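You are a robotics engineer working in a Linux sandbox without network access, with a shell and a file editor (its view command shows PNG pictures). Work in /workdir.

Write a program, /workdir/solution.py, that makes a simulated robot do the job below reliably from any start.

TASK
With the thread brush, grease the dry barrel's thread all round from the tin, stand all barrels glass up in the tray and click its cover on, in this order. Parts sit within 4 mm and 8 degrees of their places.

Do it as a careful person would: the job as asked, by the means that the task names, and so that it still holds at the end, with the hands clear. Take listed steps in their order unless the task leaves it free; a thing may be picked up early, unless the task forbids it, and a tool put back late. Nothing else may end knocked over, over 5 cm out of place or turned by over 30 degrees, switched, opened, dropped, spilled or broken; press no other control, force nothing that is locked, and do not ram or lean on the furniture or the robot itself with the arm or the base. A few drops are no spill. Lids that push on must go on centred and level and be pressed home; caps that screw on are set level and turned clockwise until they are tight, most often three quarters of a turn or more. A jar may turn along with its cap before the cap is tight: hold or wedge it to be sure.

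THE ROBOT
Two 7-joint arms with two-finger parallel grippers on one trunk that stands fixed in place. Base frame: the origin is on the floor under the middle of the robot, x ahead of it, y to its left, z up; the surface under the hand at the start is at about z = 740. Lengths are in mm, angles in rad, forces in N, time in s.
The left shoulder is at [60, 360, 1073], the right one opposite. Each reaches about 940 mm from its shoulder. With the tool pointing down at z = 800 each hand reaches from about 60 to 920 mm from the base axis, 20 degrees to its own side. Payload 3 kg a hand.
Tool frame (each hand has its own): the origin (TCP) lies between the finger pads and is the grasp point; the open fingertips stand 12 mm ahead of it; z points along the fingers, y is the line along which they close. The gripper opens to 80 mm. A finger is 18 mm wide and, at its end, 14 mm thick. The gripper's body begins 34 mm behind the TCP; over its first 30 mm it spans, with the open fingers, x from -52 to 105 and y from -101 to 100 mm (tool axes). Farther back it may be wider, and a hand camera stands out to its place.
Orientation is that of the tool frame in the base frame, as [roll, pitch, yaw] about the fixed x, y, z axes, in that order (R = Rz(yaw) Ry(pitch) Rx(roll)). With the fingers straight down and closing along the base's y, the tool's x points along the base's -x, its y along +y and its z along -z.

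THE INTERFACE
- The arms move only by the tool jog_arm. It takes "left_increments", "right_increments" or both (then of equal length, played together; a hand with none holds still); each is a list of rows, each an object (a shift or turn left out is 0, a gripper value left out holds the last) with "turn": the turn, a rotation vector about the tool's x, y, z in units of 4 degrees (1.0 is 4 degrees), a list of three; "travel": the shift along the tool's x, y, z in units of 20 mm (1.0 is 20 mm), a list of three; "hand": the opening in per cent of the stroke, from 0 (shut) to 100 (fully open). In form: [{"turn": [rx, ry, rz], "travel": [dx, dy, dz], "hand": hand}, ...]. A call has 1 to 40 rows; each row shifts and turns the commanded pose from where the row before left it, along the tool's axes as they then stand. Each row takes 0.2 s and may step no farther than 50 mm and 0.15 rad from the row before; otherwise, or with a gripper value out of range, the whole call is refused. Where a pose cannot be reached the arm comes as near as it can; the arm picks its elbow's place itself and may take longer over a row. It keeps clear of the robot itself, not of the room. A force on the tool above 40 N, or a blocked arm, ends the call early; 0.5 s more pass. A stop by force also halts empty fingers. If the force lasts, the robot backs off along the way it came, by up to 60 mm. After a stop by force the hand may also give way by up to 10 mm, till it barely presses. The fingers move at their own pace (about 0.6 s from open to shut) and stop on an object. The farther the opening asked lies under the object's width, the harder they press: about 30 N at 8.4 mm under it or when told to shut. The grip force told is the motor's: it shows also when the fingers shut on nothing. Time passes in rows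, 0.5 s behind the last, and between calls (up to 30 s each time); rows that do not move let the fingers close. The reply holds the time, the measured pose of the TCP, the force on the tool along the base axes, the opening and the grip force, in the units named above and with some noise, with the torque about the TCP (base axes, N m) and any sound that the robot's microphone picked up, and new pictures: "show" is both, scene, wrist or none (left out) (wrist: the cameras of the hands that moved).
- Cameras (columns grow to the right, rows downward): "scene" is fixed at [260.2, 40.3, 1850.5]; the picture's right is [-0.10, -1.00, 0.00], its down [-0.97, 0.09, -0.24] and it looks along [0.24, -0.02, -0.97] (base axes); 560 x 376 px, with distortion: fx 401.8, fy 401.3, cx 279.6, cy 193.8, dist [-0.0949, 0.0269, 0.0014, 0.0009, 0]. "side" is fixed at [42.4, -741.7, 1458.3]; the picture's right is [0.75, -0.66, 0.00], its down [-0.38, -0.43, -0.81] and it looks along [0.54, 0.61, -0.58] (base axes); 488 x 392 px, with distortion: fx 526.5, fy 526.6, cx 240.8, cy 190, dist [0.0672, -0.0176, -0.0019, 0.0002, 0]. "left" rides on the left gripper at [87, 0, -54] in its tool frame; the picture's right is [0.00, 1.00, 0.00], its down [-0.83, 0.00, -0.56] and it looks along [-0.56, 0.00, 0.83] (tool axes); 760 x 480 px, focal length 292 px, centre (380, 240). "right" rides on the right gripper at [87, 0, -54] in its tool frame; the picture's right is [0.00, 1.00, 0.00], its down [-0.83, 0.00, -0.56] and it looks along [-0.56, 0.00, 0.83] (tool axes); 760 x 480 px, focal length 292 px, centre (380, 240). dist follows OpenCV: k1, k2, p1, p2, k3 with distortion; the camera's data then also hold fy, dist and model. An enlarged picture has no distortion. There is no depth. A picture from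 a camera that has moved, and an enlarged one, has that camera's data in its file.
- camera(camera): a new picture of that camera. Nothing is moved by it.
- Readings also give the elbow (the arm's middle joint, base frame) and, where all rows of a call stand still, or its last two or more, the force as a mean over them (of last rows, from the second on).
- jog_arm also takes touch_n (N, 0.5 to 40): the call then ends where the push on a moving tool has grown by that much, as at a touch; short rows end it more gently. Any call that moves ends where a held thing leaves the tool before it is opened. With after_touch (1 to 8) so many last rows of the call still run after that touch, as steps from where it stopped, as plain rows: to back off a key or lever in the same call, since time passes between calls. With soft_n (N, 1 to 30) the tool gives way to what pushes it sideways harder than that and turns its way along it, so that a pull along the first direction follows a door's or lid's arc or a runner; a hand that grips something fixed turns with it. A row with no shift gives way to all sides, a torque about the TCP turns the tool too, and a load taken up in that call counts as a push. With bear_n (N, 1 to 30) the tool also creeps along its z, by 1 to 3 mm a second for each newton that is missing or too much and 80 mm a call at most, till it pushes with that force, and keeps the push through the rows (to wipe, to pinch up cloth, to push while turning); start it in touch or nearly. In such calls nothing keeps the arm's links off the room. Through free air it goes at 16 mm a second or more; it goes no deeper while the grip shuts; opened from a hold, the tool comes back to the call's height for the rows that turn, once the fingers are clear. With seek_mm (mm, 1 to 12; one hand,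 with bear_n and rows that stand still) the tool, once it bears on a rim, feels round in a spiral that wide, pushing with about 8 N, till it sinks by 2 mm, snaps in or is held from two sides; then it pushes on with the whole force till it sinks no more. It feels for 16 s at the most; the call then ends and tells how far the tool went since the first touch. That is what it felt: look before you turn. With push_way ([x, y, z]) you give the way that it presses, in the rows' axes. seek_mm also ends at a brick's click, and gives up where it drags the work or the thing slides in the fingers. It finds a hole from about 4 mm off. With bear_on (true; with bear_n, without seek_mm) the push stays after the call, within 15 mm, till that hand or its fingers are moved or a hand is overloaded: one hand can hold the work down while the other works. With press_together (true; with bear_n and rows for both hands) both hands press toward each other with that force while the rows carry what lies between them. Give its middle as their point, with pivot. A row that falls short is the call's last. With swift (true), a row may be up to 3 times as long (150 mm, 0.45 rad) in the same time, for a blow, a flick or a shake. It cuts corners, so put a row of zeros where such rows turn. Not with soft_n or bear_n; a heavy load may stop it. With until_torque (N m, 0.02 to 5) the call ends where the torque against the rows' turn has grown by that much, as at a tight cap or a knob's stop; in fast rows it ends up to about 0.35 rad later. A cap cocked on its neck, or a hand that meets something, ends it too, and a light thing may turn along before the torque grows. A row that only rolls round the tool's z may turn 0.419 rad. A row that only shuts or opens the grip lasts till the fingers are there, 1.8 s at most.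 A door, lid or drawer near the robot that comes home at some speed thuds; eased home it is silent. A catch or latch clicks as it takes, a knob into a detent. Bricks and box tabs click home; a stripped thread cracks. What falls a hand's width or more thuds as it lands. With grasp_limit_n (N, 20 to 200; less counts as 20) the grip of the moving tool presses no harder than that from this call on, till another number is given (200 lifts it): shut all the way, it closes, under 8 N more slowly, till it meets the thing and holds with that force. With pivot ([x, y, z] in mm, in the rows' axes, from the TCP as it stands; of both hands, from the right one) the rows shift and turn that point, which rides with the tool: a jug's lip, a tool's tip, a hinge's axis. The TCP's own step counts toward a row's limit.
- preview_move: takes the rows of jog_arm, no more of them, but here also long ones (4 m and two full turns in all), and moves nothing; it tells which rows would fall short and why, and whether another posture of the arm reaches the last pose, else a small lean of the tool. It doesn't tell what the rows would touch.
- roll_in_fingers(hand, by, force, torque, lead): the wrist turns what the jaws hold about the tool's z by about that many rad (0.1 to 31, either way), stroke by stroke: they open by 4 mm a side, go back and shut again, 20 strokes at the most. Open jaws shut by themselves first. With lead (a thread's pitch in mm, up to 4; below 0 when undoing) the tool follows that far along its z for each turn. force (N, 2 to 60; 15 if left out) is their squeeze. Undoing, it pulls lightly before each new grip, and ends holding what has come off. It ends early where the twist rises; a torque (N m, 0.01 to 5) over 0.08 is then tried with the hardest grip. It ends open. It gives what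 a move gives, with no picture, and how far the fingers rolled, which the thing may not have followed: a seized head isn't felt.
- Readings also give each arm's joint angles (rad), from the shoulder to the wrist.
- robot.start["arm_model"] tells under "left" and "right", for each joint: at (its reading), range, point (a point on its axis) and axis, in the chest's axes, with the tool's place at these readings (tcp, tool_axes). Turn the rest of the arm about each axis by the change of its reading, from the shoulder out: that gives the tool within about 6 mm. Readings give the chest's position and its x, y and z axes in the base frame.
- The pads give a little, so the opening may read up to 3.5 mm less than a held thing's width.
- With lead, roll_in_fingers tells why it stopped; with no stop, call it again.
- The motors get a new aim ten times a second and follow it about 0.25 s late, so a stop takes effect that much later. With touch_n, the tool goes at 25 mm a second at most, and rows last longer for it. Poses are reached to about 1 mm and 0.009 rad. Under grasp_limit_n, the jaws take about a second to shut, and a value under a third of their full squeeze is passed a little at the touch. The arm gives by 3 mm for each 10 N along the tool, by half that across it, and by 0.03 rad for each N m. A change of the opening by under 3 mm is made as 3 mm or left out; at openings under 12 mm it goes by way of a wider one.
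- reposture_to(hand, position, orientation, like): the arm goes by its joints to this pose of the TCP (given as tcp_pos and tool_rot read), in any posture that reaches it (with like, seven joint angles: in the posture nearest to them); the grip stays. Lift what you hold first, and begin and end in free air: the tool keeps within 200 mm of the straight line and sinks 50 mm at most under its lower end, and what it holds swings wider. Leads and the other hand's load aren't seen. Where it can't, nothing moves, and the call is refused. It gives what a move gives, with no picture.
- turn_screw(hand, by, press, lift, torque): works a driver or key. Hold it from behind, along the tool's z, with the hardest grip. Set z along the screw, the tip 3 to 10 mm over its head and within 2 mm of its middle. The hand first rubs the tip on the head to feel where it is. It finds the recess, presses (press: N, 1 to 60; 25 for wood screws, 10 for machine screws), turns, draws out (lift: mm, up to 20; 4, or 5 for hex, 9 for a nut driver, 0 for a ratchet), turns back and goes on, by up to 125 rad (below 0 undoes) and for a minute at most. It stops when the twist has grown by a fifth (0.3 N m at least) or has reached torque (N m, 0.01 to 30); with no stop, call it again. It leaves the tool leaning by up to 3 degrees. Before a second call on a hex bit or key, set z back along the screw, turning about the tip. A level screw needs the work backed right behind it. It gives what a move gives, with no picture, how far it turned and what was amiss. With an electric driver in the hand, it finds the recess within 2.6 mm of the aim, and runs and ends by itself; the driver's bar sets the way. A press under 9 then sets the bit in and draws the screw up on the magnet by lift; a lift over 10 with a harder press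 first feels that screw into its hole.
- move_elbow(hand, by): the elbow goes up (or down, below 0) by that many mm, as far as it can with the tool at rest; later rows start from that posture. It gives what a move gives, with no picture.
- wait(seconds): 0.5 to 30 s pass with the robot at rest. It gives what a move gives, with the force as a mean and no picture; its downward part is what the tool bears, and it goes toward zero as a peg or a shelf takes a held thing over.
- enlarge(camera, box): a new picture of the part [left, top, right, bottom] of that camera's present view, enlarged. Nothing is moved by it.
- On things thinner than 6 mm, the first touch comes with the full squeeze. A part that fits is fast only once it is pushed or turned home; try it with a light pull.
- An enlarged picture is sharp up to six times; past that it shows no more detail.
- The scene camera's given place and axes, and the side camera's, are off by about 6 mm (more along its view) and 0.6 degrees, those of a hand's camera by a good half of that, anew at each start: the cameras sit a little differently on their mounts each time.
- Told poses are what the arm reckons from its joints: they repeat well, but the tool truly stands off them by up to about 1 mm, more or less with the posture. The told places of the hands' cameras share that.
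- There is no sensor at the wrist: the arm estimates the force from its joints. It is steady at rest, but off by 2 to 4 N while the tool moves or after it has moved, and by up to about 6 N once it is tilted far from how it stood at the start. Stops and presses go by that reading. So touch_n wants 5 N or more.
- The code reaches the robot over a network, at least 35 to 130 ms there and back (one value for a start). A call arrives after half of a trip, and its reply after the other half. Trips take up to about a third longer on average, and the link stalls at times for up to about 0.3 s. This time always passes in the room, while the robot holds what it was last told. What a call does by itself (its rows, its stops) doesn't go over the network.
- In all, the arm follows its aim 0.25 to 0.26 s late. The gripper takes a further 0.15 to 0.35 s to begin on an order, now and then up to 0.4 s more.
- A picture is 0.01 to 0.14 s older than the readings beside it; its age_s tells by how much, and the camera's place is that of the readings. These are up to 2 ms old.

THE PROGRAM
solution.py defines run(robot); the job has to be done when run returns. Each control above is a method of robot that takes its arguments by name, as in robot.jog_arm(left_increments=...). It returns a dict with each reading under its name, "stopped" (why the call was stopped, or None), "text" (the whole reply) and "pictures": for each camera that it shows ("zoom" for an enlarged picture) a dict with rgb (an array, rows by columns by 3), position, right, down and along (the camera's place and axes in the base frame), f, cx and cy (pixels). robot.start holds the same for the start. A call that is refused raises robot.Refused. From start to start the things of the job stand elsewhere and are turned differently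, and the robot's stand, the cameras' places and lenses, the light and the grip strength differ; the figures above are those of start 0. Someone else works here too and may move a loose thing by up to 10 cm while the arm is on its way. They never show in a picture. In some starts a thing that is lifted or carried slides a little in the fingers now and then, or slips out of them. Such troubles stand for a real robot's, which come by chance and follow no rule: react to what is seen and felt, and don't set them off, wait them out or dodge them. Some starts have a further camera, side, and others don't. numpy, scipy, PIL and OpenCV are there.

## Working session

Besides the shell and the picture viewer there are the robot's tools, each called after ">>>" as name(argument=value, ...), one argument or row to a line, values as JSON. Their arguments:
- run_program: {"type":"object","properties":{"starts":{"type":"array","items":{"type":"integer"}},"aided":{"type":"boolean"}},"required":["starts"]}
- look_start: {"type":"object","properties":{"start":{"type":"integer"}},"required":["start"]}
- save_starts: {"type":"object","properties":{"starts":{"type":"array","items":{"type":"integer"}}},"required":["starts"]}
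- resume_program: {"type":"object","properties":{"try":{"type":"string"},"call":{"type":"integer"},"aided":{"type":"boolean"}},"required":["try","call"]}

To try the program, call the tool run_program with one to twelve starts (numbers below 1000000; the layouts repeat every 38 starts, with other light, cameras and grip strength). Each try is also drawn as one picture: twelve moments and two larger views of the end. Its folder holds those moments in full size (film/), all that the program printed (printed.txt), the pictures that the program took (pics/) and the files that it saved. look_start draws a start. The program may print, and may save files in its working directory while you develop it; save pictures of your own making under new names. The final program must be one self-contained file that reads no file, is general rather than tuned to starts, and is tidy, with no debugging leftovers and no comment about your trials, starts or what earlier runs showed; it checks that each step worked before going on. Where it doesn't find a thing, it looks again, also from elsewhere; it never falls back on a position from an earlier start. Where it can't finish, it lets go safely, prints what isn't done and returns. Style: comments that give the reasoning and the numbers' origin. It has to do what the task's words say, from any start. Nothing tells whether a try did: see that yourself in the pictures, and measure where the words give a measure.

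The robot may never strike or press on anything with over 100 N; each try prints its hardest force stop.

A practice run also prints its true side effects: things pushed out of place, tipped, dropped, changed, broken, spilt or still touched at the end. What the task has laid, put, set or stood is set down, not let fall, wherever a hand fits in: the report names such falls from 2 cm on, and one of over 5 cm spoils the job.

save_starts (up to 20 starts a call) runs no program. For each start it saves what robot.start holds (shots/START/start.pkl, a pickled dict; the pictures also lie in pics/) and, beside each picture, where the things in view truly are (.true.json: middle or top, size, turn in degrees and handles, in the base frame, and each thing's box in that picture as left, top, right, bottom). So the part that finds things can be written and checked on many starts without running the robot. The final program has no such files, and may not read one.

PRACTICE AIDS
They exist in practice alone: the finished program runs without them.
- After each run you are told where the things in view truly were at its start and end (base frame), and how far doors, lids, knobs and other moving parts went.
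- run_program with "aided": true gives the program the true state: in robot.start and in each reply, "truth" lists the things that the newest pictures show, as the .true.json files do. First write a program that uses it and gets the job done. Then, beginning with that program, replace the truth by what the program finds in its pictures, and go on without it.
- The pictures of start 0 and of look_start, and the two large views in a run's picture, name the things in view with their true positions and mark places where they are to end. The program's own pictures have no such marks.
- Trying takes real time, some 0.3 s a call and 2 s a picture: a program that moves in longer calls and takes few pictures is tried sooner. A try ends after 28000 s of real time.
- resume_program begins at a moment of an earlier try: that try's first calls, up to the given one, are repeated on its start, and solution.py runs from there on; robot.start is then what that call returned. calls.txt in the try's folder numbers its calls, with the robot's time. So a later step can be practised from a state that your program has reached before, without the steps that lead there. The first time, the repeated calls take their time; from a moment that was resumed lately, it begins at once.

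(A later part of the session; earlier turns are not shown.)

```bash
cd /workdir && cat src/40_view.py src/50_find.py | head -330
```

```text
# --------------------------------------------------------------------------
# Pictures
# --------------------------------------------------------------------------
def ramp(x, zero, one):
    return np.clip((x - zero) / (one - zero), 0, 1)


class View:
    """One picture of a hand camera, turned into maps of how much each pixel is of one kind."""

    def __init__(self, picture, arm):
        self.arm, self.f = arm, picture['f']
        self.centre = np.array([picture['cx'], picture['cy']]) - 0.5
        self.told_place = np.array(picture['position'], float)
        self.told_axes = np.array([picture['right'], picture['down'], picture['along']], float).T
        self.shape = picture['rgb'].shape[:2]
        self.hidden = np.zeros(self.shape, np.uint8)
        self.q = arm.measured()
        for piece in hand_pieces(arm.width())[:4]:
            self.paint(self.hidden, to_room(self.q, piece), self.f / 30)
        if arm.load and arm.load.thing.kind != 'film':
            self.paint(self.hidden, to_room(self.q, arm.load.points), self.f / 30)

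        # The mat is pink and the bench teal: both have red and green far apart and blue level with
        # green, while the parts are close to grey. They also give this picture's cast and exposure.
        r, g, b = cv2.GaussianBlur(picture['rgb'].astype(np.float32), (0, 0), 0.7).transpose(2, 0, 1) + 1
        level = (b > 0.85 * g) & (b < 1.2 * g)
        pink = level & (r > 1.35 * g) & (r < 2.3 * g) & (r > 110)
        teal = level & (g > 1.4 * r) & (g > 40)

        def usual(values, otherwise):
            return float(np.median(values)) if len(values) > 2000 else otherwise
        gain = max(135 / usual(g[pink], 1.26 * usual(g[teal], 107)), 0.9)
        r, g, b = gain * r, gain * g, gain * b * 1.03 / usual((b / g)[pink | teal], 1.03)
        hue = r / g / usual((r / g)[teal], 0.56)
        top = np.maximum(r, np.maximum(g, b))
        mat = np.minimum(ramp((r - g) / usual((r - g)[pink], 105), 0.25, 0.8), ramp(r / usual(r[pink], 240), 0.35, 0.8))
        bench = ramp((g - r) / usual((g - r)[teal], 46), 0.2, 0.8)
        thing = 1 - np.maximum(mat, bench)
        self.maps = {
            'mat': mat * ramp(b / g, 0.75, 0.9),
            'thing': thing,
            'dim': thing * ramp(top, 185, 125),
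            'dark': thing * ramp(top, 135, 75),
            'glass': thing * ramp(top, 45, 80) * np.maximum(ramp(b / g, 1.02, 1.13), ramp(b, 190, 240)),
            'yellow': ramp(b / g, 0.99, 0.86) * ramp(g, 30, 55),
            'cream': b / g,
            'pale': ramp(np.minimum(r, g), 140, 185) * ramp(r / g, 1.35, 1.15),
            'film': ramp(hue, 1.12, 1.43) * ramp(hue, 2.35, 2.05) * ramp(g, 65, 95),
            'red': ramp(r / g, 2.1, 2.8) * ramp(r, 110, 160) * ramp(b / g, 1.5, 1.25),
        }

    def pixels(self, points):
        error = self.arm.mount_error
        d = ((points - self.told_place) @ self.told_axes - error[:3]) @ cv2.Rodrigues(np.radians(error[3:]))[0]
        return self.centre + self.f * d[..., :2] / np.maximum(d[..., 2:], 1.0)

    def paint(self, mask, points, grow=0.0):
        """Mark the outline of a convex thing, grown by so many pixels."""
        u = self.pixels(points)[:, None] + ring(grow, 0, 8)[:, :2]
        cv2.fillConvexPoly(mask, cv2.convexHull(np.round(u.reshape(-1, 2).clip(-9e3, 9e3)).astype(np.int32)), 1)

    def read(self, kind, u, ignore=None):
        """A map's values at pixels; NaN off the picture and behind the hand."""
        image = np.where(self.hidden if ignore is None else self.hidden | ignore, np.nan, self.maps[kind])
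        return map_coordinates(image, [u[..., 1], u[..., 0]], order=1, cval=np.nan)

    def sample(self, kind, points, ignore=None):
        return self.read(kind, self.pixels(points), ignore)


def mean(values, axis=0, otherwise=np.nan):
    """Mean of what was seen."""
    values = np.asarray(values)
    seen = np.sum(~np.isnan(values), axis)
    return np.where(seen > 0, np.nansum(values, axis) / np.maximum(seen, 1), otherwise)


# The part of the bench that the hands can work on, in cells of 2 mm.
CELL = 2.0
GRID = lattice(np.arange(280, 1060, CELL), np.arange(-760, 560, CELL), [0]).reshape(390, 660, 3)


def from_above(views, kind, z):
    """For each view, a map of the bench that is true for what lies at height z."""
    return np.array([view.sample(kind, GRID + z * UP) for view in views])


# --------------------------------------------------------------------------
# Finding things: a rough search in the maps from above, then a fit of the outline
# --------------------------------------------------------------------------
class Outline:
    """Edges found in a picture along the expected outline of a convex thing."""

    def __init__(self, view, points, kind, reach_mm):
        u = view.pixels(points)
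        self.view = view
        self.scale = view.f / np.linalg.norm(points.mean(0) - view.told_place)
        corners = cv2.convexHull(u.astype(np.float32), returnPoints=False)[:, 0]
        loop = np.r_[corners, corners[0]]
        run = np.r_[0, np.cumsum(np.linalg.norm(np.diff(u[loop], axis=0), axis=1))]
        at = np.linspace(0, run[-1], int(np.clip(run[-1] / 3, 16, 90)), endpoint=False)
        leg = np.searchsorted(run, at, side='right') - 1
        first, second = loop[leg], loop[leg + 1]
        share = ((at - run[leg]) / np.diff(run)[leg])[:, None]
        middle = view.pixels(points[first] * (1 - share) + points[second] * share)
        normal = unit((u[second] - u[first])[:, ::-1] * [1, -1])
        normal *= np.sign(np.sum((middle - u.mean(0)) * normal, 1, keepdims=True))

        # The edge is where the map falls most steeply going outward, over a span that outlasts blur.
        span = max(1.5, view.f / 400)
        steps = np.arange(-1, 1.001, 0.05) * max(reach_mm * self.scale, 2.0)
        along = middle[:, None] + steps[:, None] * normal[:, None]
        fall = view.read(kind, along - span * normal[:, None]) - view.read(kind, along + span * normal[:, None])
        seen = ~np.isnan(fall).any(1)
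        fall = np.nan_to_num(fall)
        best = fall.argmax(1)
        peak = fall.max(1)
        near = np.abs(steps - steps[best][:, None]) <= span + steps[1] - steps[0]
        weight = np.maximum(fall - 0.7 * peak[:, None], 0) * near + 1e-9
        offset = np.sum(weight * steps, 1) / weight.sum(1)
        good = seen & (peak > 0.25) & (best > 0) & (best < len(steps) - 1)
        self.count, self.seen = len(at), seen.sum()
        self.first, self.second, self.share, self.normal = first[good], second[good], share[good], normal[good]
        self.found = (middle + offset[:, None] * normal)[good]

    def misses(self, points):
        """How many pixels the found edges lie outside this outline."""
        u = self.view.pixels(points[self.first] * (1 - self.share) + points[self.second] * self.share)
        return np.sum((self.found - u) * self.normal, 1)


def fit(outlines_of, start, slack, kind='thing', reaches=(6, 3, 1.5)):
    """Adjust numbers so that outlines lie on the edges; outlines_of(numbers) lists (view, points).

    slack is how far each number may plausibly be from its start. One more unknown takes up what
    blur and sharpening add to every outline. Also returns the share of the outline confirmed."""
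    start, slack = np.r_[start, 0.0], np.r_[slack, 0.3]
    x = start.copy()
    for reach in reaches:
        found = [Outline(view, points, kind, reach) for view, points in outlines_of(x[:-1])]

        def misses(x):
            return np.concatenate([o.misses(points) - x[-1] for o, (_, points) in zip(found, outlines_of(x[:-1]))])
        tolerance = np.concatenate([np.full(len(o.found), max(0.4, o.scale * reach / 8)) for o in found])

        def cost(x):
            r = misses(x) / tolerance
            return np.r_[np.sign(r) * np.sqrt(np.log1p(r * r)), (x - start) / slack]
        x = least_squares(cost, x, x_scale=slack, max_nfev=12).x
    close = np.concatenate([np.full(len(o.found), max(1.0, 0.7 * o.scale)) for o in found])
    whole = max(sum(o.seen for o in found), 0.5 * sum(o.count for o in found))
    return x[:-1], np.sum(np.abs(misses(x)) < close) / whole


class Thing:
    """A thing that lies flat: place is the middle of its underside."""

    def __init__(self, shape, place, yaw=0.0, kind='thing'):
        self.shape, self.place, self.yaw, self.kind = shape, np.array(place, float), yaw, kind

    def at(self, points):
        return placed(np.atleast_2d(points), self.place, self.yaw)

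    def own(self, points):
        """Points of the room in the thing's own frame."""
        d = np.asarray(points) - self.place
        c, s = np.cos(self.yaw), np.sin(self.yaw)
        return np.stack([c * d[..., 0] + s * d[..., 1], c * d[..., 1] - s * d[..., 0], d[..., 2]], -1)

    def distance(self, points, half=None, height=None):
        """Distance of points from the box round the thing, below 0 inside it."""
        half = self.shape[:, :2].max(0) if half is None else half
        d = self.own(points)
        d = np.concatenate([np.abs(d[..., :2]) - half, d[..., 2:] - (height or self.shape[:, 2].max())], -1)
        return np.linalg.norm(np.maximum(d, 0), axis=-1) + np.minimum(d.max(-1), 0)

    def points(self):
        return self.at(self.shape)

    def varied(self, x):
        return Thing(self.shape, self.place + [x[0], x[1], 0], self.yaw + x[2], self.kind)

    def refine(self, views):
        """Fit place and yaw; they are kept only if half the outline is confirmed."""
        x, confirmed = fit(lambda x: [(view, self.varied(x).points()) for view in views], [0, 0, 0], [8, 8, 0.1],
                           self.kind, (10, 5, 3, 1.5))
        if confirmed > 0.5:
            self.place, self.yaw = self.place + [x[0], x[1], 0], self.yaw + x[2]
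        return confirmed > 0.5

    def is_in_place(self, views, trust=0.0):
        """A rough check for views that show only a part, or an edge in shadow.

        The place moves toward what they show by the share given as trust."""
        seen = self.varied([0, 0, 0])
        if seen.refine(views) and apart(seen.points(), self.points()).max() > 8:
            return False
        self.place, self.yaw = self.place + trust * (seen.place - self.place), self.yaw + trust * (seen.yaw - self.yaw)
        x, y, z = self.shape.max(0) - [12, 12, 0]
        top = self.at(lattice(np.linspace(-x, x, 12), np.linspace(-y, y, 6), [z]))
        share = mean(ramp(np.concatenate([view.sample(self.kind, top) for view in views]), 0.4, 0.6), 0, 1.0)
        print('   inplace', self.kind, share.round(2), apart(seen.points(), self.points()).max().round(1))
        return share > 0.9


def frame_of(axis):
    """Axes whose third is the given one."""
    x = unit(np.cross([0.31, 0.57, 0.76], axis))
    return np.stack([x, np.cross(axis, x), axis], -1)


class Barrel:
    """place is the middle; axis points from the foot to the glass.

    grips tells where along the axis it may be taken when it doesn't stand, the best place first."""
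    kind = 'thing'

    def __init__(self, place, axis, grips=(10, 4, -2)):
        self.place, self.axis, self.grips = np.array(place, float), np.array(axis, float), grips
        self.dry = self.staged = False

    @property
    def upright(self):
        return self.axis[2] > 0.9

    def points(self):
        return BARREL @ frame_of(self.axis).T + self.place

    def distance(self, points):
        d = points - self.place
        along = d @ self.axis
        d = np.stack([np.linalg.norm(d - along[..., None] * self.axis, axis=-1) - BARREL_RADIUS,
                      np.abs(along) - BARREL_HEIGHT / 2], -1)
        return np.linalg.norm(np.maximum(d, 0), axis=-1) + np.minimum(d.max(-1), 0)

    def varied(self, x):
        return Barrel(self.place + [x[0], x[1], 0], placed(self.axis[None], np.zeros(3), x[2])[0])

    def is_reversed(self, views):
        """The glass is 21 mm wide and the lens in the foot 13; lying, the thread is nearer the foot."""
        if not self.upright:
            return greasiness(views, self.place, -self.axis) > greasiness(views, self.place, self.axis)
        middle, border = (mean([mean(v.sample('glass', self.place + ring(r, 18))) for v in views]) for r in (3, 8.5))
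        return border < 0.5 * middle

    def refine(self, views):
        """Fit the place if enough of the outline stands out; returns whether a barrel is there."""
        x, confirmed = fit(lambda x: [(view, self.varied(x).points()) for view in views], [0, 0, 0], [5, 5, 0.2], 'dim')
        new = self.varied(x)
        before, after = (barrel_likeness(views, barrel.place, barrel.axis) for barrel in (self, new))
        if confirmed > 0.55 or confirmed > 0.1 and after > max(0.45, before - 0.1):
            self.place, self.axis = new.place, new.axis
            return True
        return before > 0.45


def side_points(view, place, axis, heights, angles=(-0.7, 0, 0.7)):
    """Points on the side of barrels that faces the camera, and how squarely it is seen."""
    sight = unit(view.told_place - place)
    facing = sight - axis * np.sum(sight * axis, -1, keepdims=True)
    front = unit(facing)
    across = np.cross(axis, front)
    points = [place + h * axis + BARREL_RADIUS * (front * np.cos(a) + across * np.sin(a))
              for h in heights for a in angles]
    return np.array(points), np.linalg.norm(facing, axis=-1), front, across


def greasiness(views, place, axis):
    """How yellow the thread is: a greased one is tan, a dry one black."""
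    total = weight = 1e-9
    for view in views:
        points, square, _, _ = side_points(view, place, axis, (-9, -6, -3))
        value = mean(view.sample('yellow', points))
        if not np.isnan(value):
            w = ramp(square, 0.35, 0.6) / np.sum((view.told_place - place) ** 2)
            total, weight = total + 1e5 * w * value, weight + 1e5 * w
    return total / weight


def thinnest_coat(views, foot):
    """How yellow the barest patch of the thread is in side views, as a share of a full coat.

    A full coat has about 17 % less blue than green. The barrel may have slid in the fingers,
    so the thread is taken to be at the height where the yellow is."""
    def patches(lift):
        heights, angles = lift + np.arange(0, 5, 0.25), np.linspace(-0.15, 0.15, 7)
        return [1 - mean(view.sample('cream', side_points(view, foot, UP, row + heights, angle + angles)[0]), 0, 1.0)
                for view in views for row in (6.5, 13.5) for angle in (-0.48, -0.16, 0.16, 0.48)]
    yellow = max((patches(lift) for lift in range(-9, 5)), key=np.mean)
    return min(yellow) / max(np.median(yellow), 0.13)


def barrel_likeness(views, place, axis, explained=None):
    """0 to 1 for barrels in these poses: filled outline, dark collar, glass, free ground all round."""
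    scores, weights = [], []
    for i, view in enumerate(views):
        def seen(kind, points, otherwise=np.nan):
            return mean(view.sample(kind, np.array(points), explained and explained[i]), 0, otherwise)
        collar, square, front, across = side_points(view, place, axis, (7, 13))
        thread = side_points(view, place, axis, (-10, -3))[0]
        sight = unit(view.told_place - place)
        end_on = np.sum(sight * axis, -1)
        face = [place + 18 * axis + 5.5 * d for d in (front, -front, across, -across)]
        lengthwise = np.cross(across, sight)
        lengthwise = lengthwise * (18 * square + BARREL_RADIUS * np.abs(end_on) + 5)[..., None]
        around = [place + h * axis + s * 17 * across for h in (-11, 0, 11) for s in (-1, 1)]
        around += [place + s * lengthwise + t * 4 * across for s in (-1, 1) for t in (-1, 1)]
        inside = view.sample('thing', np.array([*collar, *thread, *face]), explained and explained[i])
        dark = 1 - ramp(square, 0.2, 0.5) * (1 - seen('dark', collar, 0.5))
        glass = ramp(seen('glass', face, 0.3), 0.1, 0.6)
        # A dark background is forgiven as far as glass or a greased thread tell a barrel from it.
        telling = np.maximum(glass * ramp(end_on, 0.2, 0.5), seen('yellow', thread, 0) * ramp(square, 0.3, 0.6))
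        free = 1 - 0.7 * seen('dark', around, 0.5) - 0.3 * seen('thing', around, 0.5) + 0.3 * telling
        glass = 1 - ramp(end_on, 0.2, 0.5) * (1 - glass)
        scores.append(mean(inside) ** 2 * (0.2 + 0.8 * dark) * (0.2 + 0.8 * glass) * ramp(free, 0.3, 0.9))
        nearness = 300 / np.linalg.norm(view.told_place - place, axis=-1)
        weights.append(np.mean(~np.isnan(inside), 0) ** 2 * nearness ** 2)
    return np.nansum(np.multiply(scores, weights), 0) / (np.sum(weights, 0) + 0.02)


def cells(mask):
    return GRID[mask]


def smoothed(image, size_mm):
    return cv2.blur(np.nan_to_num(image).astype(np.float32), (int(size_mm / CELL) | 1,) * 2)


def find_mat(views):
```

```bash
cd /workdir && cat src/40_view.py src/50_find.py | tail -n +331; cat src/60_scene.py
```

```text
    """The mat as a Thing, or None."""
    mask = (mean(from_above(views, 'mat', MAT), 0, 0.0) > 0.6).astype(np.uint8)
    count, labels, stats, _ = cv2.connectedComponentsWithStats(mask)
    if count < 2 or stats[1:, 4].max() * CELL ** 2 < 40000:
        return None
    points = cells(labels == 1 + stats[1:, 4].argmax())[:, :2].astype(np.float32)
    middle, size, angle = cv2.minAreaRect(points)
    return Thing(rounded(size[0] + CELL, size[1] + CELL, 0.1, 12), (*middle, BENCH), np.radians(angle))


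def footprints(views, mat):
    """Where the ground is covered in every view: things stand there, rather than just hide it."""
    ground = GRID + (ground_under(mat, GRID) + 1)[..., None] * UP
    return np.nan_to_num(np.fmin.reduce([view.sample('thing', ground) for view in views]), nan=0.4)


def search(shape, kind, mat, inside, outside, yaws=np.arange(0, np.pi, 0.07)):
    """Places for a flat thing, the likeliest first: one map high within its outline, the other round it."""
    inside, outside = (image[::2, ::2].astype(np.float32) for image in (inside, outside))
    half = int(np.linalg.norm(shape[:, :2], axis=1).max() / (2 * CELL)) + 6
    scores = []
    for yaw in yaws:
        kernel = np.zeros((2 * half + 1,) * 2, np.uint8)
        corners = placed(shape, np.zeros(3), yaw)[:, 1::-1] / (2 * CELL) + half
        cv2.fillConvexPoly(kernel, cv2.convexHull(np.round(corners).astype(np.int32)), 1)
        border = cv2.dilate(kernel, np.ones((9, 9))) - cv2.dilate(kernel, np.ones((3, 3)))
        scores.append(cv2.filter2D(inside, -1, kernel / kernel.sum(), borderType=cv2.BORDER_CONSTANT)
                      * cv2.filter2D(outside, -1, border / border.sum(), borderType=cv2.BORDER_CONSTANT))
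    scores, spots = np.array(scores), GRID[::2, ::2]
    for _ in range(6):
        k, i, j = np.unravel_index(scores.argmax(), scores.shape)
        if scores[k, i, j] > 0.3:
            yield Thing(shape, spots[i, j] + UP * ground_under(mat, spots[i, j]), yaws[k], kind)
        scores[:, apart(spots, spots[i, j]) < 50] = 0


def tray_places(views, mat):
    dark, thing = (mean(from_above(views, kind, MAT + TRAY_HEIGHT), 0, 0.4) for kind in ('dark', 'thing'))
    return search(TRAY, 'thing', mat, dark, 1 - thing)


def tin_places(views, mat):
    pale = mean(from_above(views, 'pale', MAT + GREASE_LEVEL), 0, 0.4)
    return search(TIN, 'pale', mat, pale, 1 - pale, [0.0])


def cover_places(views, mat):
    covered = ramp(footprints(views, mat), 0.1, 0.4)
    return search(COVER, 'film', mat, covered * (1 - mean(from_above(views, 'dark', MAT), 0, 0.4)), 1 - covered)


def first_confirmed(candidates, views):
    return next((thing for thing in candidates if thing.refine(views)), None)


def ground_under(mat, place):
    flat = np.asarray(place) * [1, 1, 0]
    return np.where(mat.distance(flat) < 4, MAT, BENCH)


def find_barrels(views, mat, taken, count):
    """Up to so many barrels, standing or lying, outside the cells marked as taken; the best first."""
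    ground = ground_under(mat, GRID)
    filled = mean([view.sample('thing', GRID + (ground + 14)[..., None] * UP) for view in views])
    open_cells = (smoothed(filled, 10) > 0.7) & ~taken
    spots, floor = cells(open_cells), ground[open_cells]
    coarse = np.all(spots[:, :2] % (2 * CELL) == 0, axis=1)
    places = [spots + (floor + 18)[:, None] * UP]
    axis = [np.tile(UP, (len(spots), 1))]
    for angle in np.arange(16) * np.pi / 8:
        places.append((spots + (floor + BARREL_RADIUS)[:, None] * UP)[coarse])
        axis.append(np.tile(heading(angle), (coarse.sum(), 1)))
    places, axis = np.vstack(places), np.vstack(axis)

    # What one barrel explains in the pictures is no evidence for another.
    explained = [np.zeros(view.shape, np.uint8) for view in views]
    barrels = []
    while len(places) and len(barrels) < count:
        score = barrel_likeness(views, places, axis, explained) * (0.88 + 0.12 * axis[:, 2])
        best = score.argmax()
        if score[best] < 0.55:
            break
        barrel = Barrel(places[best], axis[best])
        if barrel.is_reversed(views):
            barrel.axis = -barrel.axis
        barrel.refine(views)
        barrels.append(barrel)
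        for view, mask in zip(views, explained):
            view.paint(mask, barrel.points(), 1.5)
        keep = (score > 0.4) & (apart(places, barrel.place) > 22)
        places, axis = places[keep], axis[keep]
    return barrels


def stray_likeness(views, place, axis, floor):
    """Like barrel_likeness, on the black tray: only a greased thread and an upturned glass stand out there."""
    totals, weights = 0.0, 0.7
    for view in views:
        thread, square, front, across = side_points(view, place, axis, (-11.5, -8, -3, 0.5), (-1.2, -0.5, 0, 0.5, 1.2))
        border = [*side_points(view, place, axis, (-15.5, 4, 8))[0],
                  *(place + h * axis + s * 14.5 * across for h in (-11, -5.5, 0) for s in (-1, 1))]
        face = [place + 18 * axis + 7.5 * d for d in (front, -front, across, -across)]
        thread, border, face = (np.where(np.array(points)[..., 2] > floor, view.sample(kind, np.array(points)), np.nan)
                                for kind, points in (('yellow', thread), ('yellow', border), ('glass', face)))
        weight = np.array([ramp(square, 0.3, 0.7) * np.mean(~np.isnan(thread), 0),
                           ramp(axis[:, 2], 0.9, 1) * np.mean(~np.isnan(face), 0)])
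        totals += weight * [mean(thread, 0, 0.0) - mean(border, 0, 0.3), mean(face, 0, 0.0) / 2]
        weights += weight
    return np.sum(totals / weights, 0)


def find_stray(views, tray, filled):
    """A barrel that has fallen onto the tray, or None: it stands or lies on top, or leans in a pocket."""
    ways = np.array([heading(k * np.pi / 8) for k in range(16)])
    spots = tray.at(lattice(np.arange(-93, 94, 3), np.arange(-48, 49, 3), [TRAY_HEIGHT]))
    tries = [(spots + 18 * UP, UP)] + [(spots + BARREL_RADIUS * UP, way) for way in ways]
    tries += [(tray.at(POCKETS[~filled]) + 26.5 * UP + 7 * way, way * np.sin(tilt) + UP * np.cos(tilt))
              for way in ways for tilt in (0.5, 0.8, 1.1, 2.1, 2.4)]
    places, axis = np.vstack([p for p, _ in tries]), np.vstack([np.tile(a, (len(p), 1)) for p, a in tries])
    best = stray_likeness(views, places, axis, spots[0, 2]).argmax()
    places = places[best] + lattice(np.arange(-3, 3.1), np.arange(-3, 3.1), [0])
    scores = stray_likeness(views, places, np.tile(axis[best], (len(places), 1)), spots[0, 2])
    print('   stray', scores.max().round(2))
    # One that leans is taken by its upper end. Which way one lies can't be told, so its thread is taken.
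    grips = np.sign(axis[best, 2]) * np.array([10, 4]) if axis[best, 2] else (-5, 1)
    return Barrel(places[scores.argmax()], axis[best], grips) if scores.max() > 0.25 else None


def glass_in_pockets(views, tray):
    """For each pocket, how much of a glass shows where a seated barrel's top would be."""
    face = np.vstack([ring(3, BARREL_HEIGHT, 6), ring(7, BARREL_HEIGHT, 12)])
    seen = np.array([mean(view.sample('glass', tray.at(POCKETS)[:, None] + face), 1) for view in views])
    return np.ma.median(np.ma.masked_invalid(seen), 0).filled(0)


def calibrate(arm, views, things):
    """Find how this hand's camera sits on its mount from how things shift between its views."""
    def outlines_of(x):
        arm.mount_error = x[:6]
        shapes = [thing.varied(change).points() for thing, change in zip(things, x[6:].reshape(-1, 3))]
        return [(view, points) for view in views if view.arm is arm for points in shapes]
    slack = np.r_[3, 3, 5, 0.4, 0.4, 0.4, np.tile([4, 4, 0.05], len(things))]
    x, confirmed = fit(outlines_of, np.r_[arm.mount_error, np.zeros(3 * len(things))], slack, reaches=(9, 6, 3, 1.5))
    arm.mount_error = x[:6]
    return confirmed


class Backdrop:
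    """The leaflet and whatever else stands behind the mat. The leaflet leans back by 27 degrees."""

    def __init__(self, views, mat, others):
        behind = (GRID[..., 0] > mat.place[0]) & (mat.distance(GRID) > 0)
        for thing in others:
            behind &= thing.distance(GRID) > 15
        solid = ((footprints(views, mat) > 0.5) & behind).astype(np.uint8)
        # Whatever is no wider than a barrel does not belong to it.
        solid = np.maximum.accumulate(cv2.morphologyEx(solid, cv2.MORPH_OPEN, np.ones((7, 23))), 0)
        self.gaps = cv2.distanceTransform(1 - solid, cv2.DIST_L2, 5).clip(0, 500) * CELL - 3

    def distance(self, points):
        foot = points[..., :2] - np.maximum(points[..., 2:] - BENCH, 0) * [np.tan(0.44), 0]
        index = np.moveaxis((foot - GRID[0, 0, :2]) / CELL, -1, 0)
        return map_coordinates(self.gaps, index, order=1, mode='nearest') * np.cos(0.44)


def find_brush(views, heights=(MAT + REST_HEIGHT, MAT + 4, BENCH + 4)):
    """The brush, its x toward the tuft, or None. It is found by the red 57 mm of its handle."""
    found = []
    for z in heights:
        red = mean(from_above(views, 'red', z), 0, 0.0)
        count, labels, stats, _ = cv2.connectedComponentsWithStats((red > 0.25).astype(np.uint8))
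        for k in np.flatnonzero(stats[1:, 4] > 30) + 1:
            spots, weights = cells(labels == k), red[labels == k]
            spread, ways = np.linalg.eigh(np.cov(spots[:, :2].T, aweights=weights))
            width, length = np.sqrt(12 * spread)
            if 40 < length < 70 and width < 15:
                middle = np.average(spots, 0, weights) + z * UP
                found.append((weights.mean(), tuple(middle), np.arctan2(ways[1, 1], ways[0, 1])))
    if not found:
        return None
    _, middle, yaw = max(found)
    butt = lattice(np.arange(-115, -97, 3), [0], [0])
    yaw = max(yaw, yaw + np.pi, key=lambda a: mean([mean(v.sample('thing', placed(butt, middle, a))) for v in views]))
    return Thing(BRUSH, middle - RED_MIDDLE * heading(yaw), wrap(yaw))


def find_brush_line(views, grip, tip):
    """Where a held brush truly runs, as its points at the grip and at the tip; None if it is not seen.

    A pattern of the red handle and the yellow tuft, each with a clear border, is slid over the pictures."""
    way = unit(tip - grip)
    side = unit(np.cross(way, UP))
    frame = np.array([way, side, np.cross(side, way)])
    parts = []
    for kind, first, last in (('red', -112, -61), ('yellow', -19, 0)):
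        back, across, _ = lattice(np.arange(first - 5, last + 7, 2.0), np.arange(-7.5, 8), [0]).T
        inside = (back > first) & (back < last) & (np.abs(across) < 4)
        keep = (back > first) | (kind == 'yellow')
        parts.append((kind, back[keep, None], across[keep, None], inside[keep]))

    def line(x):
        return grip + x[..., 3:] * frame[2], tip + x[..., :3] @ frame

    def match(x):
        start, end = (point[..., None, :] for point in line(x))
        total = 0
        for view in views:
            flat = unit(np.cross(end - start, end - view.told_place))
            for kind, back, across, inside in parts:
                seen = view.sample(kind, end + back * unit(end - start) + across * flat)
                total += mean(seen[..., inside], -1, 0.0) - mean(seen[..., ~inside], -1, 0.0)
        return total / (2 * len(views))
    tries = np.c_[lattice(np.arange(-15, 16, 5), np.arange(-6, 7, 3), np.arange(-60, 61, 2.5)), np.zeros(7 * 5 * 49)]
    x = tries[match(tries).argmax()]
    best = minimize(lambda x: 1e-3 * x[3] ** 2 - match(x), x, method='Nelder-Mead',
                    options={'initial_simplex': np.vstack([x, x + 2 * np.eye(4)]), 'xatol': 0.1, 'fatol': 0.01})
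    print('   tuft', best.x.round(1), round(-best.fun, 2))
    return np.array(line(best.x)) if -best.fun > 0.35 else None


# --------------------------------------------------------------------------
# What is where, and which hand takes it how
# --------------------------------------------------------------------------
# Things are carried low: at HOVER a held barrel's foot is 15 mm over the tallest thing, a seated barrel.
HOVER = MAT + 90
TIPS_OVER_FOOT = 23.0  # keeps the fingers 3 mm above the thread and 5 mm above the tray
WIDE, NARROW = 37, 32  # openings round a barrel; the narrow one fits between pockets 45 mm apart
PAD = np.array([0.0, 0.0, 4.0])  # the middle of the finger pads
NO_WAY = 100.0

Load = namedtuple('Load', 'thing points back_to width')
Plan = namedtuple('Plan', 'cost arm take put result')


def yaws_along(axis, half_turns):
    """The yaws that head along the axis, or with one half turn against it."""
    return np.arctan2(axis[1], axis[0]) + np.pi * np.arange(half_turns - 2, 3, 2)


class Scene:
    def __init__(self, views, arms, brush_home, earlier):
        self.mat = find_mat(views)
        self.tray = self.mat and next(tray_places(views, self.mat), None)
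        if self.tray is None:
            raise Trouble('the tray is not to be seen')
        for arm in arms:
            calibrate(arm, views, [self.tray])
        self.tray.refine(views)
        self.mat = find_mat(views)
        self.filled = glass_in_pockets(views, self.tray) > 0.4
        self.hide_seated(views)
        taken = (self.tray.distance(GRID) < 8) | (self.mat.distance(GRID) > 150)
        taken |= Backdrop(views, self.mat, [self.tray]).distance(GRID) < 4
        taken |= GRID[..., 0] < self.mat.points()[:, 0].min() - 35  # the bench's front edge
        self.barrels = find_barrels(views, self.mat, taken, np.sum(~self.filled))
        for arm in arms:
            calibrate(arm, views, [self.tray] + [barrel for barrel in self.barrels if barrel.upright])
        if not self.tray.refine(views):
            raise Trouble('the tray is not to be seen')
        for barrel in self.barrels:
            barrel.refine(views)
        self.missing = np.sum(~self.filled) - len(self.barrels)
        self.stray = find_stray(views, self.tray, self.filled) if self.missing else None
        self.tin = first_confirmed(tin_places(views, self.mat), views)
        covers = list(cover_places(views, self.mat))
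        self.cover = first_confirmed(covers, views) or next(iter(covers), None)
        self.brush = find_brush(views)
        # What is hidden just now stays an obstacle where it was last seen; it is looked at again before use.
        for name in ('tin', 'cover', 'brush'):
            setattr(self, name, getattr(self, name) or earlier and getattr(earlier, name))
            if getattr(self, name) is None:
                raise Trouble(f'the {name} is not to be seen')
        self.brush_home = brush_home or self.brush
        self.rest = Thing(lattice([-75, 65], [-16, 16], [8]), self.brush_home.place, self.brush_home.yaw)
        self.backdrop = Backdrop(views, self.mat, [self.tray, self.cover])
        bare = np.nan_to_num(np.fmax.reduce(from_above(views, 'mat', MAT))) > 0.7
        self.bare = cv2.distanceTransform(bare.astype(np.uint8), cv2.DIST_L2, 5) * CELL

    def seated(self, pocket):
        return Barrel(self.tray.at(POCKETS[pocket])[0] + UP * BARREL_HEIGHT / 2, UP)

    def hide_seated(self, views):
        """Seated barrels stick out over the tray's outline and would draw its fit after them."""
        for view in views:
            for pocket in np.flatnonzero(self.filled):
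                view.paint(view.hidden, self.seated(pocket).points(), 2.5)
        return views

    def things(self):
        seated = [self.seated(pocket) for pocket in np.flatnonzero(self.filled)]
        return [self.tray, self.tin, self.cover, self.brush, self.rest, *self.barrels, *seated]

    def gaps(self, points, leave_out=()):
        """For each obstacle, its distance from each set of points. Heights are known best, so count double."""
        gaps = [self.backdrop.distance(points).min(-1)]
        heights = points[..., 2].min(0)
        low = points[:, heights < max(HOVER - 25, heights.min() + 1)]
        gaps.append(2 * np.minimum(self.mat.distance(low), low[..., 2] - BENCH).min(-1))
        return np.array(gaps + [thing.distance(low).min(-1) for thing in self.things()
                                if thing not in leave_out and apart(points[:, 0], thing.place).min() < 260])

    def cost(self, arm, qs, opening, leave_out=()):
        """Near 0 for poses with room all round and well within reach; about 1 for 3 mm of room."""
        ease = np.minimum(arm.ease(qs), arm.ease(at_height(qs, HOVER)))
        cost = np.full(len(qs), NO_WAY)
        fair = ease > -0.6
        if fair.any():
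            gaps = self.gaps(to_room(qs[fair], hand_points(opening)), leave_out)
            cost[fair] = np.exp(-3 * ease[fair]) + 4 * np.exp(-gaps.clip(0) / 2.5).sum(0) + NO_WAY * (gaps.min(0) < 1.5)
        for missed in arm.missed:
            cost += 3 * (apart(qs, missed) < 15) * (np.abs(qs[:, 3] - missed[3]) < 0.4)
        return cost + 0.5 * np.abs(qs[:, 4]) + 0.04 * np.abs(qs[:, 3] - arm.bearing(qs) + 0.5 * arm.sign)

    def route(self, arm, start, goal, load=None):
        """The way between two raised poses: straight if that is easy, else drawn in to turn."""
        def drawn_in(q, radius):
            out = q[:2] - arm.shoulder[:2]
            return pose((*(arm.shoulder[:2] + out * min(1, radius / np.linalg.norm(out))), q[2]), q[3])

        def merit(way):
            qs = np.array(path_through([start, *way], 40, 0.2))
            points = hand_points(WIDE) if load is None else np.vstack([hand_points(WIDE), load.points])
            return min(arm.ease(qs).min(), self.backdrop.distance(to_room(qs, points)).min() / 25, 0.5)
        ways = [[goal]] + [[drawn_in(start, r), drawn_in(goal, r), goal] for r in (740, 660, 580, 500)]
        merits = [merit(way) - 0.02 * i for i, way in enumerate(ways)]
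        return ways[int(np.argmax(merits))]

    def viewpoints(self, arm, thing):
        """Three poses that show all of a tray-sized thing, from sides as different as reach allows."""
        qs = np.vstack([pose_for(thing.place, [-back, 0, 190], arm.yaws(thing.place), 0) for back in (50, 100, 150)])
        cost = self.cost(arm, qs, 80) + apart(qs, thing.place) / 100
        off = qs[:, 3] - arm.bearing(thing.place)
        return [qs[np.argmin(cost + 3 * np.abs(off - side))] for side in (-1.5, 0, 1.5)]

    def spots(self, leave_out, count=8):
        """Bare places on the mat to set a barrel down, roomy ones that both hands reach first."""
        places = GRID[::5, ::5][self.bare[::5, ::5] > 24] + MAT * UP
        room = np.min([thing.distance(places) for thing in self.things() if thing is not leave_out], 0)
        merit = np.minimum(room, 70) - apart(places, (580, 0)) / 6 - 1000 * (room < 30)
        spots = []
        while len(spots) < count and len(merit) and merit.max() > -500:
            spots.append(places[merit.argmax()])
            merit[apart(places, spots[-1]) < 45] = -1000
        return spots

    def work_place(self):
        """Where the left hand holds the barrel for brushing: out of the right hand's way to brush and tin,
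        and over bare mat, where a barrel that slips does no harm."""
        nearest = np.array([540, max(60, self.brush_home.place[1] + 230, self.tin.place[1] + 250), MAT + 108])
        off = GRID - nearest
        merit = np.minimum(self.bare, 40) - apart(GRID, nearest) / 10
        merit[(np.abs(off[..., 0]) > 100) | (off[..., 1] < 0) | (off[..., 1] > 150)] = -NO_WAY
        return GRID.reshape(-1, 3)[merit.argmax()] + nearest[2] * UP

    def grips(self, arm, barrel, leans):
        """For each lean, the best poses to take the barrel, by its collar if there is room, as (cost, pose)."""
        if abs(barrel.axis[2]) > 0.9:
            ways = [(arm.yaws(barrel.place), barrel.place, TIPS_OVER_FOOT - BARREL_HEIGHT / 2, 0)]
        else:
            ways = [(yaws_along(barrel.axis, k), barrel.place + off * barrel.axis, 2.5 - BARREL_RADIUS, 0.6 * rank)
                    for k in (0, 1) for rank, off in enumerate(barrel.grips)]
        for lean in leans:
            for yaws, place, tips, extra in ways:
                qs = at_height(pose_for(place, PAD, yaws, lean), place[2] + tips + tip_depth(lean))
                cost = self.cost(arm, qs, NARROW if barrel is self.stray else WIDE, [barrel])
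                if cost.min() < NO_WAY:
                    yield cost.min() + extra, qs[cost.argmin()]

    def deliveries(self, arm, barrel, take, results, cost=0.0):
        """Plans to leave a barrel, so taken, as one of the results, given as (barrel, extra cost)."""
        middle, axis = to_tool(take, barrel.place), barrel.axis @ axes(take)
        standing = np.arctan2(-axis[0], -axis[2])
        for result, extra in results:
            if result.upright:
                yaws, lean = arm.yaws(result.place), standing
            else:
                yaws, lean = yaws_along(result.axis, int(standing < 0)), standing - np.copysign(np.pi / 2, standing)
            if abs(lean) < 1.15:
                qs = pose_for(result.place, middle, yaws, lean)
                there = self.cost(arm, qs, NARROW, [barrel])
                if there.min() < NO_WAY:
                    yield Plan(cost + there.min() + extra, arm, take, qs[there.argmin()], result)

    def carries(self, arms, barrel, results, step):
        """Such plans for both hands, leaning in steps of so many degrees."""
        return [plan for arm in arms for cost, take in self.grips(arm, barrel, np.radians(np.arange(-50, 50, step)))
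                for plan in self.deliveries(arm, barrel, take, results, cost)]

    def stands(self, barrel):
        return [(Barrel(spot + UP * BARREL_HEIGHT / 2, UP), 3 + 0.1 * i) for i, spot in enumerate(self.spots(barrel))]

    def pockets(self, arms):
        """The empty pockets as results: far ones first, and last those that overhang the mat."""
        empty = [self.seated(pocket) for pocket in np.flatnonzero(~self.filled)]
        if self.tray.place[2] == MAT:
            empty = [b for b in empty if self.mat.distance(b.place * [1, 1, 0]) < 0] or empty
        far = np.array([min(apart(b.place, arm.shoulder) for arm in arms) for b in empty])
        return list(zip(empty, (far.max() - far) / 100))

    def layings(self, arms, barrel):
        """Lying results from which it is easy to stand the barrel up; 1.5 mm high, for the fingertips' sake."""
        lying = [Barrel(spot + UP * (BARREL_RADIUS + 1.5), heading(angle))
                 for spot in self.spots(barrel) for angle in np.arange(8) * np.pi / 4]
        return sorted([(laid, 5 + self.standing_cost(arms, laid)) for laid in lying], key=lambda entry: entry[1])[:6]

    def stagings(self, arms, barrel):
        """Plans that make the barrel handier: stand it near the middle, or else lay it so that this can be done."""
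        plans = self.carries(arms, barrel, self.stands(barrel), 5)
        if not barrel.upright and min([NO_WAY] + [plan.cost for plan in plans]) > 9:
            plans += self.carries(arms, barrel, self.layings(arms, barrel), 5)
        return plans

    def standing_cost(self, arms, barrel):
        """To stand a barrel up the hand turns by 90 degrees, so it must take it leaning toward the foot."""
        return min([NO_WAY] + [cost for arm in arms for cost, take in self.grips(arm, barrel, (0.52, -0.87))
                               if axes(take)[:, 2] @ barrel.axis < 0])

    def seatings(self, arms, barrel):
        return self.carries(arms, barrel, self.pockets(arms), 10) if barrel.upright else []

    def cover_plans(self, arm):
        """Plans to take the cover across its ridge, as near the middle as reach allows, and set it on the tray."""
        for lean in np.radians(np.arange(-40, 40, 5)):
            for off in (0, -10, 10, -20, 20):
                yaws = self.cover.yaw + np.pi * np.arange(-2, 3)
                takes = pose_for(self.cover.at([off, 0, 0])[0], PAD, yaws, lean)
                takes = at_height(takes, self.cover.place[2] + COVER[:, 2].max() + 2 + tip_depth(lean))
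                for cost, take in zip(self.cost(arm, takes, WIDE, [self.cover]), takes):
                    if cost < NO_WAY:
                        yaws = self.tray.yaw + np.pi * np.arange(-2, 3)
                        puts = pose_for(self.tray.place + COVER_HOME * UP, to_tool(take, self.cover.place), yaws, lean)
                        there = self.cost(arm, puts, WIDE, self.things())
                        if there.min() < NO_WAY:
                            yield Plan(cost + there.min() + abs(off) / 10 + abs(lean), arm, take, puts[there.argmin()], None)
```

```bash
cd /workdir && head -250 src/70_job.py
```

```text
# --------------------------------------------------------------------------
# The job
# --------------------------------------------------------------------------
# The brush is held 140 mm from its tip, the hand leaning 22 degrees: the wrist can then both
# point it steeply into the tin and hold it nearly level.
BRUSH_GRIP, BRUSH_LEAN = -35.0, np.radians(22)
ROLL = (0.6, -3.0)
THREAD_ROWS = (9.5, 16.5)
COVER_HOVER = HOVER + 15
PATIENCE = 9


class Job:
    def __init__(self, robot):
        self.robot = robot
        self.left, self.right = self.arms = [Arm(robot, 'left'), Arm(robot, 'right')]
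        self.scene = None
        self.greased = self.cover_is_on = self.closed = False
        self.work_place = self.foot = self.brush_line = self.brush_home = None
        self.rows_to_brush, self.coats = list(THREAD_ROWS), 0

    # ---- moving ----------------------------------------------------------
    def other(self, arm):
        return self.left if arm is self.right else self.right

    def travel(self, arm, goal, **options):
        """Rise clear of everything and go to a raised pose; near the other hand, go straight and don't turn."""
        def stand_off(q):
            return moved(q, [0, arm.sign * max(0, 240 - apart(q, self.other(arm).q)), 0])
        start = at_height(arm.q, max(arm.q[2], HOVER))
        if arm.q[2] < HOVER - 30:  # in a call of its own, since the arm cuts corners
            arm.move(start, step=15, rest=0)
        way = self.scene.route(arm, stand_off(start), stand_off(goal), arm.load) if self.scene else []
        arm.move(start, stand_off(start), *way, goal, **options)

    def park(self, arm):
        if np.linalg.norm((arm.q - arm.park_pose)[:3]) > 20:
            self.travel(arm, at_height(arm.park_pose, max(HOVER + 60, arm.q[2])), rest=0)
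            arm.move(arm.park_pose)
            arm.raise_elbow()

    def first_feasible(self, plans):
        """The cheapest plan that the arm itself says it can follow, the other arm drawn aside."""
        for plan in sorted(plans, key=lambda plan: plan.cost)[:25]:
            self.park(self.other(plan.arm))
            way = [at_height(plan.arm.q, max(plan.arm.q[2], HOVER))]
            for q in [plan.put] if plan.arm.load else [plan.take, plan.put]:
                way += self.scene.route(plan.arm, way[-1], at_height(q, HOVER)) + [q, at_height(q, HOVER)]
            if plan.arm.can_follow(*way):
                return plan
        raise Trouble('no way to reach it')

    def holds(self, arm):
        return arm.load is not None and abs(arm.width() - arm.load.width) < 2.5

    def check_hold(self, arm):
        if not self.holds(arm):
            raise Trouble(f'the {arm.name} hand has lost its hold')

    def take(self, arm, thing, q, width, hover=HOVER):
        """Go down round the thing, shut the fingers and lift it; width is what they should then read."""
        if not arm.go(q, step=5, touch_n=10):
            # Touching down up to 4 mm early, as on the hole plate, still leaves a good grip.
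            if not arm.reply['stopped'] or arm.measured()[2] > q[2] + 4:
                arm.missed.append(q)
                raise Trouble('the fingers did not get all the way down')
            q = at_height(q, arm.measured()[2] + 1)
            arm.move(q)
        arm.load = Load(thing, to_tool(q, thing.points()), q, width)
        arm.move(opening=0, rest=5)
        self.check_hold(arm)
        arm.move(at_height(q, hover), step=15)
        self.check_hold(arm)

    def lower(self, arm, q):
        """Lower the load by touch to 1.5 mm past its place; returns how far above that it came to rest."""
        if arm.go(at_height(q, q[2] + 24), step=5, rest=0, touch_n=9):
            arm.go(at_height(q, q[2] - 1.5), step=3, touch_n=8)
        return arm.measured()[2] - q[2]

    def release(self, arm):
        arm.go(opening=arm.load.width + 9 if arm.load.width > 15 else 26, rest=4)
        arm.load = None
        arm.move(at_height(arm.q, HOVER), step=15, rest=0)

    def put_back(self, arm):
        if self.holds(arm):
            q = arm.load.back_to
            self.travel(arm, at_height(q, HOVER + 15))
            # At the limit of its reach the arm may fall short on the way down; a little nearer it doesn't.
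            for nearer in (0, 6, 12):
                if self.lower(arm, moved(q, -nearer * heading(arm.bearing(q)))) < 3 or arm.reply['stopped']:
                    break
            if arm.load.thing is self.scene.brush:
                self.scene.brush = self.brush_home
        if arm.load:
            self.release(arm)

    def let_go(self, arm):
        """The last resort: set down by touch what is still held, right where it is."""
        if self.holds(arm):
            arm.go(at_height(arm.q, BENCH + tip_depth(arm.q[4])), step=5, touch_n=8)
        if arm.load:
            self.release(arm)

    def clear_hands(self):
        """Put back whatever is held and draw both arms aside."""
        for arm in (self.right, self.left):
            try:
                self.put_back(arm)
            except Trouble:
                self.let_go(arm)
            self.park(arm)

    # ---- looking ---------------------------------------------------------
    def survey(self, shift):
        """Look at the bench from all round with both hands' cameras; shift moves the viewpoints."""
        self.left.move(pose((400 + 2 * shift, 3 * shift, 1060)), opening=80)
        views = [self.left.look()]
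        mat = find_mat(views)
        if mat is None:
            raise Trouble('the mat is not to be seen')
        x, y = mat.place[:2] + [25 - abs(shift), 10 + shift]
        for arm in self.arms:
            s = arm.sign
            stops = [pose((x - 70, y + 100 * s, 990)), pose((x - 40, y + 200 * s, 990), -1.57 * s),
                     pose((x, y + 110 * s, 990), -3.1 * s)]
            for q in stops + [pose((x - 70, y - 380, 990))] * (arm is self.right):
                arm.go(q, opening=80)
                views.append(arm.look())
            arm.move(arm.park_pose)
            arm.raise_elbow()
        old, self.scene = self.scene, Scene(views, self.arms, self.brush_home, self.scene)
        self.brush_home = self.scene.brush_home
        barrels = self.scene.barrels
        if self.scene.stray:
            self.lift_off_tray()
            raise Trouble('a barrel had fallen onto the tray')
        if self.scene.missing:
            raise Trouble(f'{self.scene.missing} of the barrels not seen on the bench or in a pocket')
        if not self.greased:
            if self.scene.filled.any():
                raise Trouble('the dry barrel has fallen into the tray')
            # A partly greased barrel may look finished, so those known as finished are ruled out first.
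            known = [b.place for b in old.barrels if not b.dry] if old and any(b.dry for b in old.barrels) else []
            unknown = [b for b in barrels if all(apart(b.place, place) > 8 for place in known)]
            min(unknown or barrels, key=lambda b: greasiness(views, b.place, b.axis)).dry = True

    def check_tray(self, arm, trust):
        if not self.scene.tray.is_in_place(self.scene.hide_seated([arm.look()]), trust):
            raise Trouble('the tray has been moved')

    # ---- barrels ---------------------------------------------------------
    def take_barrel(self, arm, barrel, q):
        self.travel(arm, at_height(q, HOVER), opening=WIDE)
        seen, views = Barrel(barrel.place, barrel.axis), [arm.look()]
        if not seen.refine(views) or apart(seen.place, barrel.place) > 6:
            raise Trouble('a barrel is not where it was')
        if barrel.staged and barrel.upright and seen.is_reversed(views):
            raise Trouble('a barrel has been stood on its glass')
        # One view is good to 1.1 mm and the survey to 0.8 mm; a barrel set down since is less certain.
        shift = (0.7 if barrel.staged else 0.35) * (seen.place - barrel.place)
        q = moved(q, shift)
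        q[3] += np.cross(barrel.axis, seen.axis)[2]
        barrel.place, barrel.axis = barrel.place + shift, seen.axis
        arm.move(at_height(q, HOVER), rest=0)
        self.take(arm, barrel, q, 23)

    def deliver(self, plan):
        """Set the held barrel down as planned: in a pocket, or on the mat to be taken anew."""
        scene, arm, barrel, q = self.scene, plan.arm, plan.arm.load.thing, plan.put
        pocket = next((k for k in range(len(POCKETS)) if apart(scene.seated(k).place, plan.result.place) < 5), None)
        self.travel(arm, at_height(q, HOVER))
        if pocket is not None:
            self.check_tray(arm, 0.4)
            q = moved(q, scene.seated(pocket).place - plan.result.place)
            arm.move(at_height(q, HOVER), rest=0)
        self.check_hold(arm)
        # A pocket has 1.5 mm of play. Its rim stops the foot 18 mm short or the thread 13 mm short, so it
        # may take two searches to get in. A barrel that has slid in the fingers touches down early too.
        height, before = self.lower(arm, q), np.inf
        while pocket is not None and self.holds(arm) and 7 < height < min(before - 2, 30):
            arm.seek(9, 4)
            height, before = arm.q[2] - q[2], height
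            print('   lower*', height.round(1))
        self.check_hold(arm)
        if height > 11:
            raise Trouble('a barrel did not go down into its place')
        self.release(arm)
        if pocket is None:
            barrel.place, barrel.axis, barrel.staged = plan.result.place, plan.result.axis, True
        else:
            scene.filled[pocket] = True
            scene.barrels.remove(barrel)

    def lift_off_tray(self):
        """Move a barrel that has fallen onto the tray to the mat, or first a seated one that is in its way."""
        scene, barrel = self.scene, self.scene.stray
        results = scene.stands(barrel) if barrel.upright else scene.layings(self.arms, barrel)
        plans = scene.carries(self.arms, barrel, results, 5)
        if not plans and scene.filled.any():
            pocket = min(np.flatnonzero(scene.filled), key=lambda k: apart(scene.seated(k).place, barrel.place))
            scene.barrels.append(barrel)
            scene.stray, scene.filled[pocket] = scene.seated(pocket), False
            return self.lift_off_tray()
        _, arm, take, put, _ = self.first_feasible(plans)
        self.travel(arm, at_height(take, HOVER), opening=NARROW)
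        self.check_tray(arm, 0)
        self.take(arm, barrel, take, 23)
        arm.load = arm.load._replace(back_to=put)
        self.put_back(arm)

    def with_stagings(self, barrel, plans):
        """The plans, and if none is easy, also those that first move the barrel to a handier place."""
        if min([NO_WAY] + [plan.cost for plan in plans]) > 3.5 and not (barrel.staged and barrel.upright):
            return plans + self.scene.stagings(self.arms, barrel)
        return plans

    def seat_next(self):
        barrel = min(self.scene.barrels, key=lambda b: (not b.staged, not b.upright, b.place[0]))
        plan = self.first_feasible(self.with_stagings(barrel, self.scene.seatings(self.arms, barrel)))
        self.take_barrel(plan.arm, barrel, plan.take)
        self.deliver(plan)

    # ---- greasing --------------------------------------------------------
    def take_dry_barrel(self):
        """The left hand must hold it straight from above, to roll it about its own axis."""
        barrel = next(b for b in self.scene.barrels if b.dry)
        for _ in range(4):
            grips = self.scene.grips(self.left, barrel, [0.0]) if barrel.upright else []
            plans = [Plan(cost, self.left, take, pose(self.work_place), None) for cost, take in grips]
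            plan = self.first_feasible(self.with_stagings(barrel, plans))
            self.take_barrel(plan.arm, barrel, plan.take)
            if plan.result is None:
                return
            self.deliver(plan)
        raise Trouble('the dry barrel is out of reach')

    def take_brush(self):
        arm, expected = self.right, self.scene.brush
        yaw = wrap(expected.yaw - 0.8) + 0.8
        self.travel(arm, pose(at_height(pose(expected.place), HOVER + 15), yaw - np.pi / 2), opening=28)
        brush = find_brush([arm.look()], [expected.place[2]])
        if brush is None or apart(brush.place, expected.place) > 8:
            raise Trouble('the brush is not where it was')
        self.scene.brush = brush
        if apart(brush.place, self.brush_home.place) < 8:
            self.brush_home = brush
```

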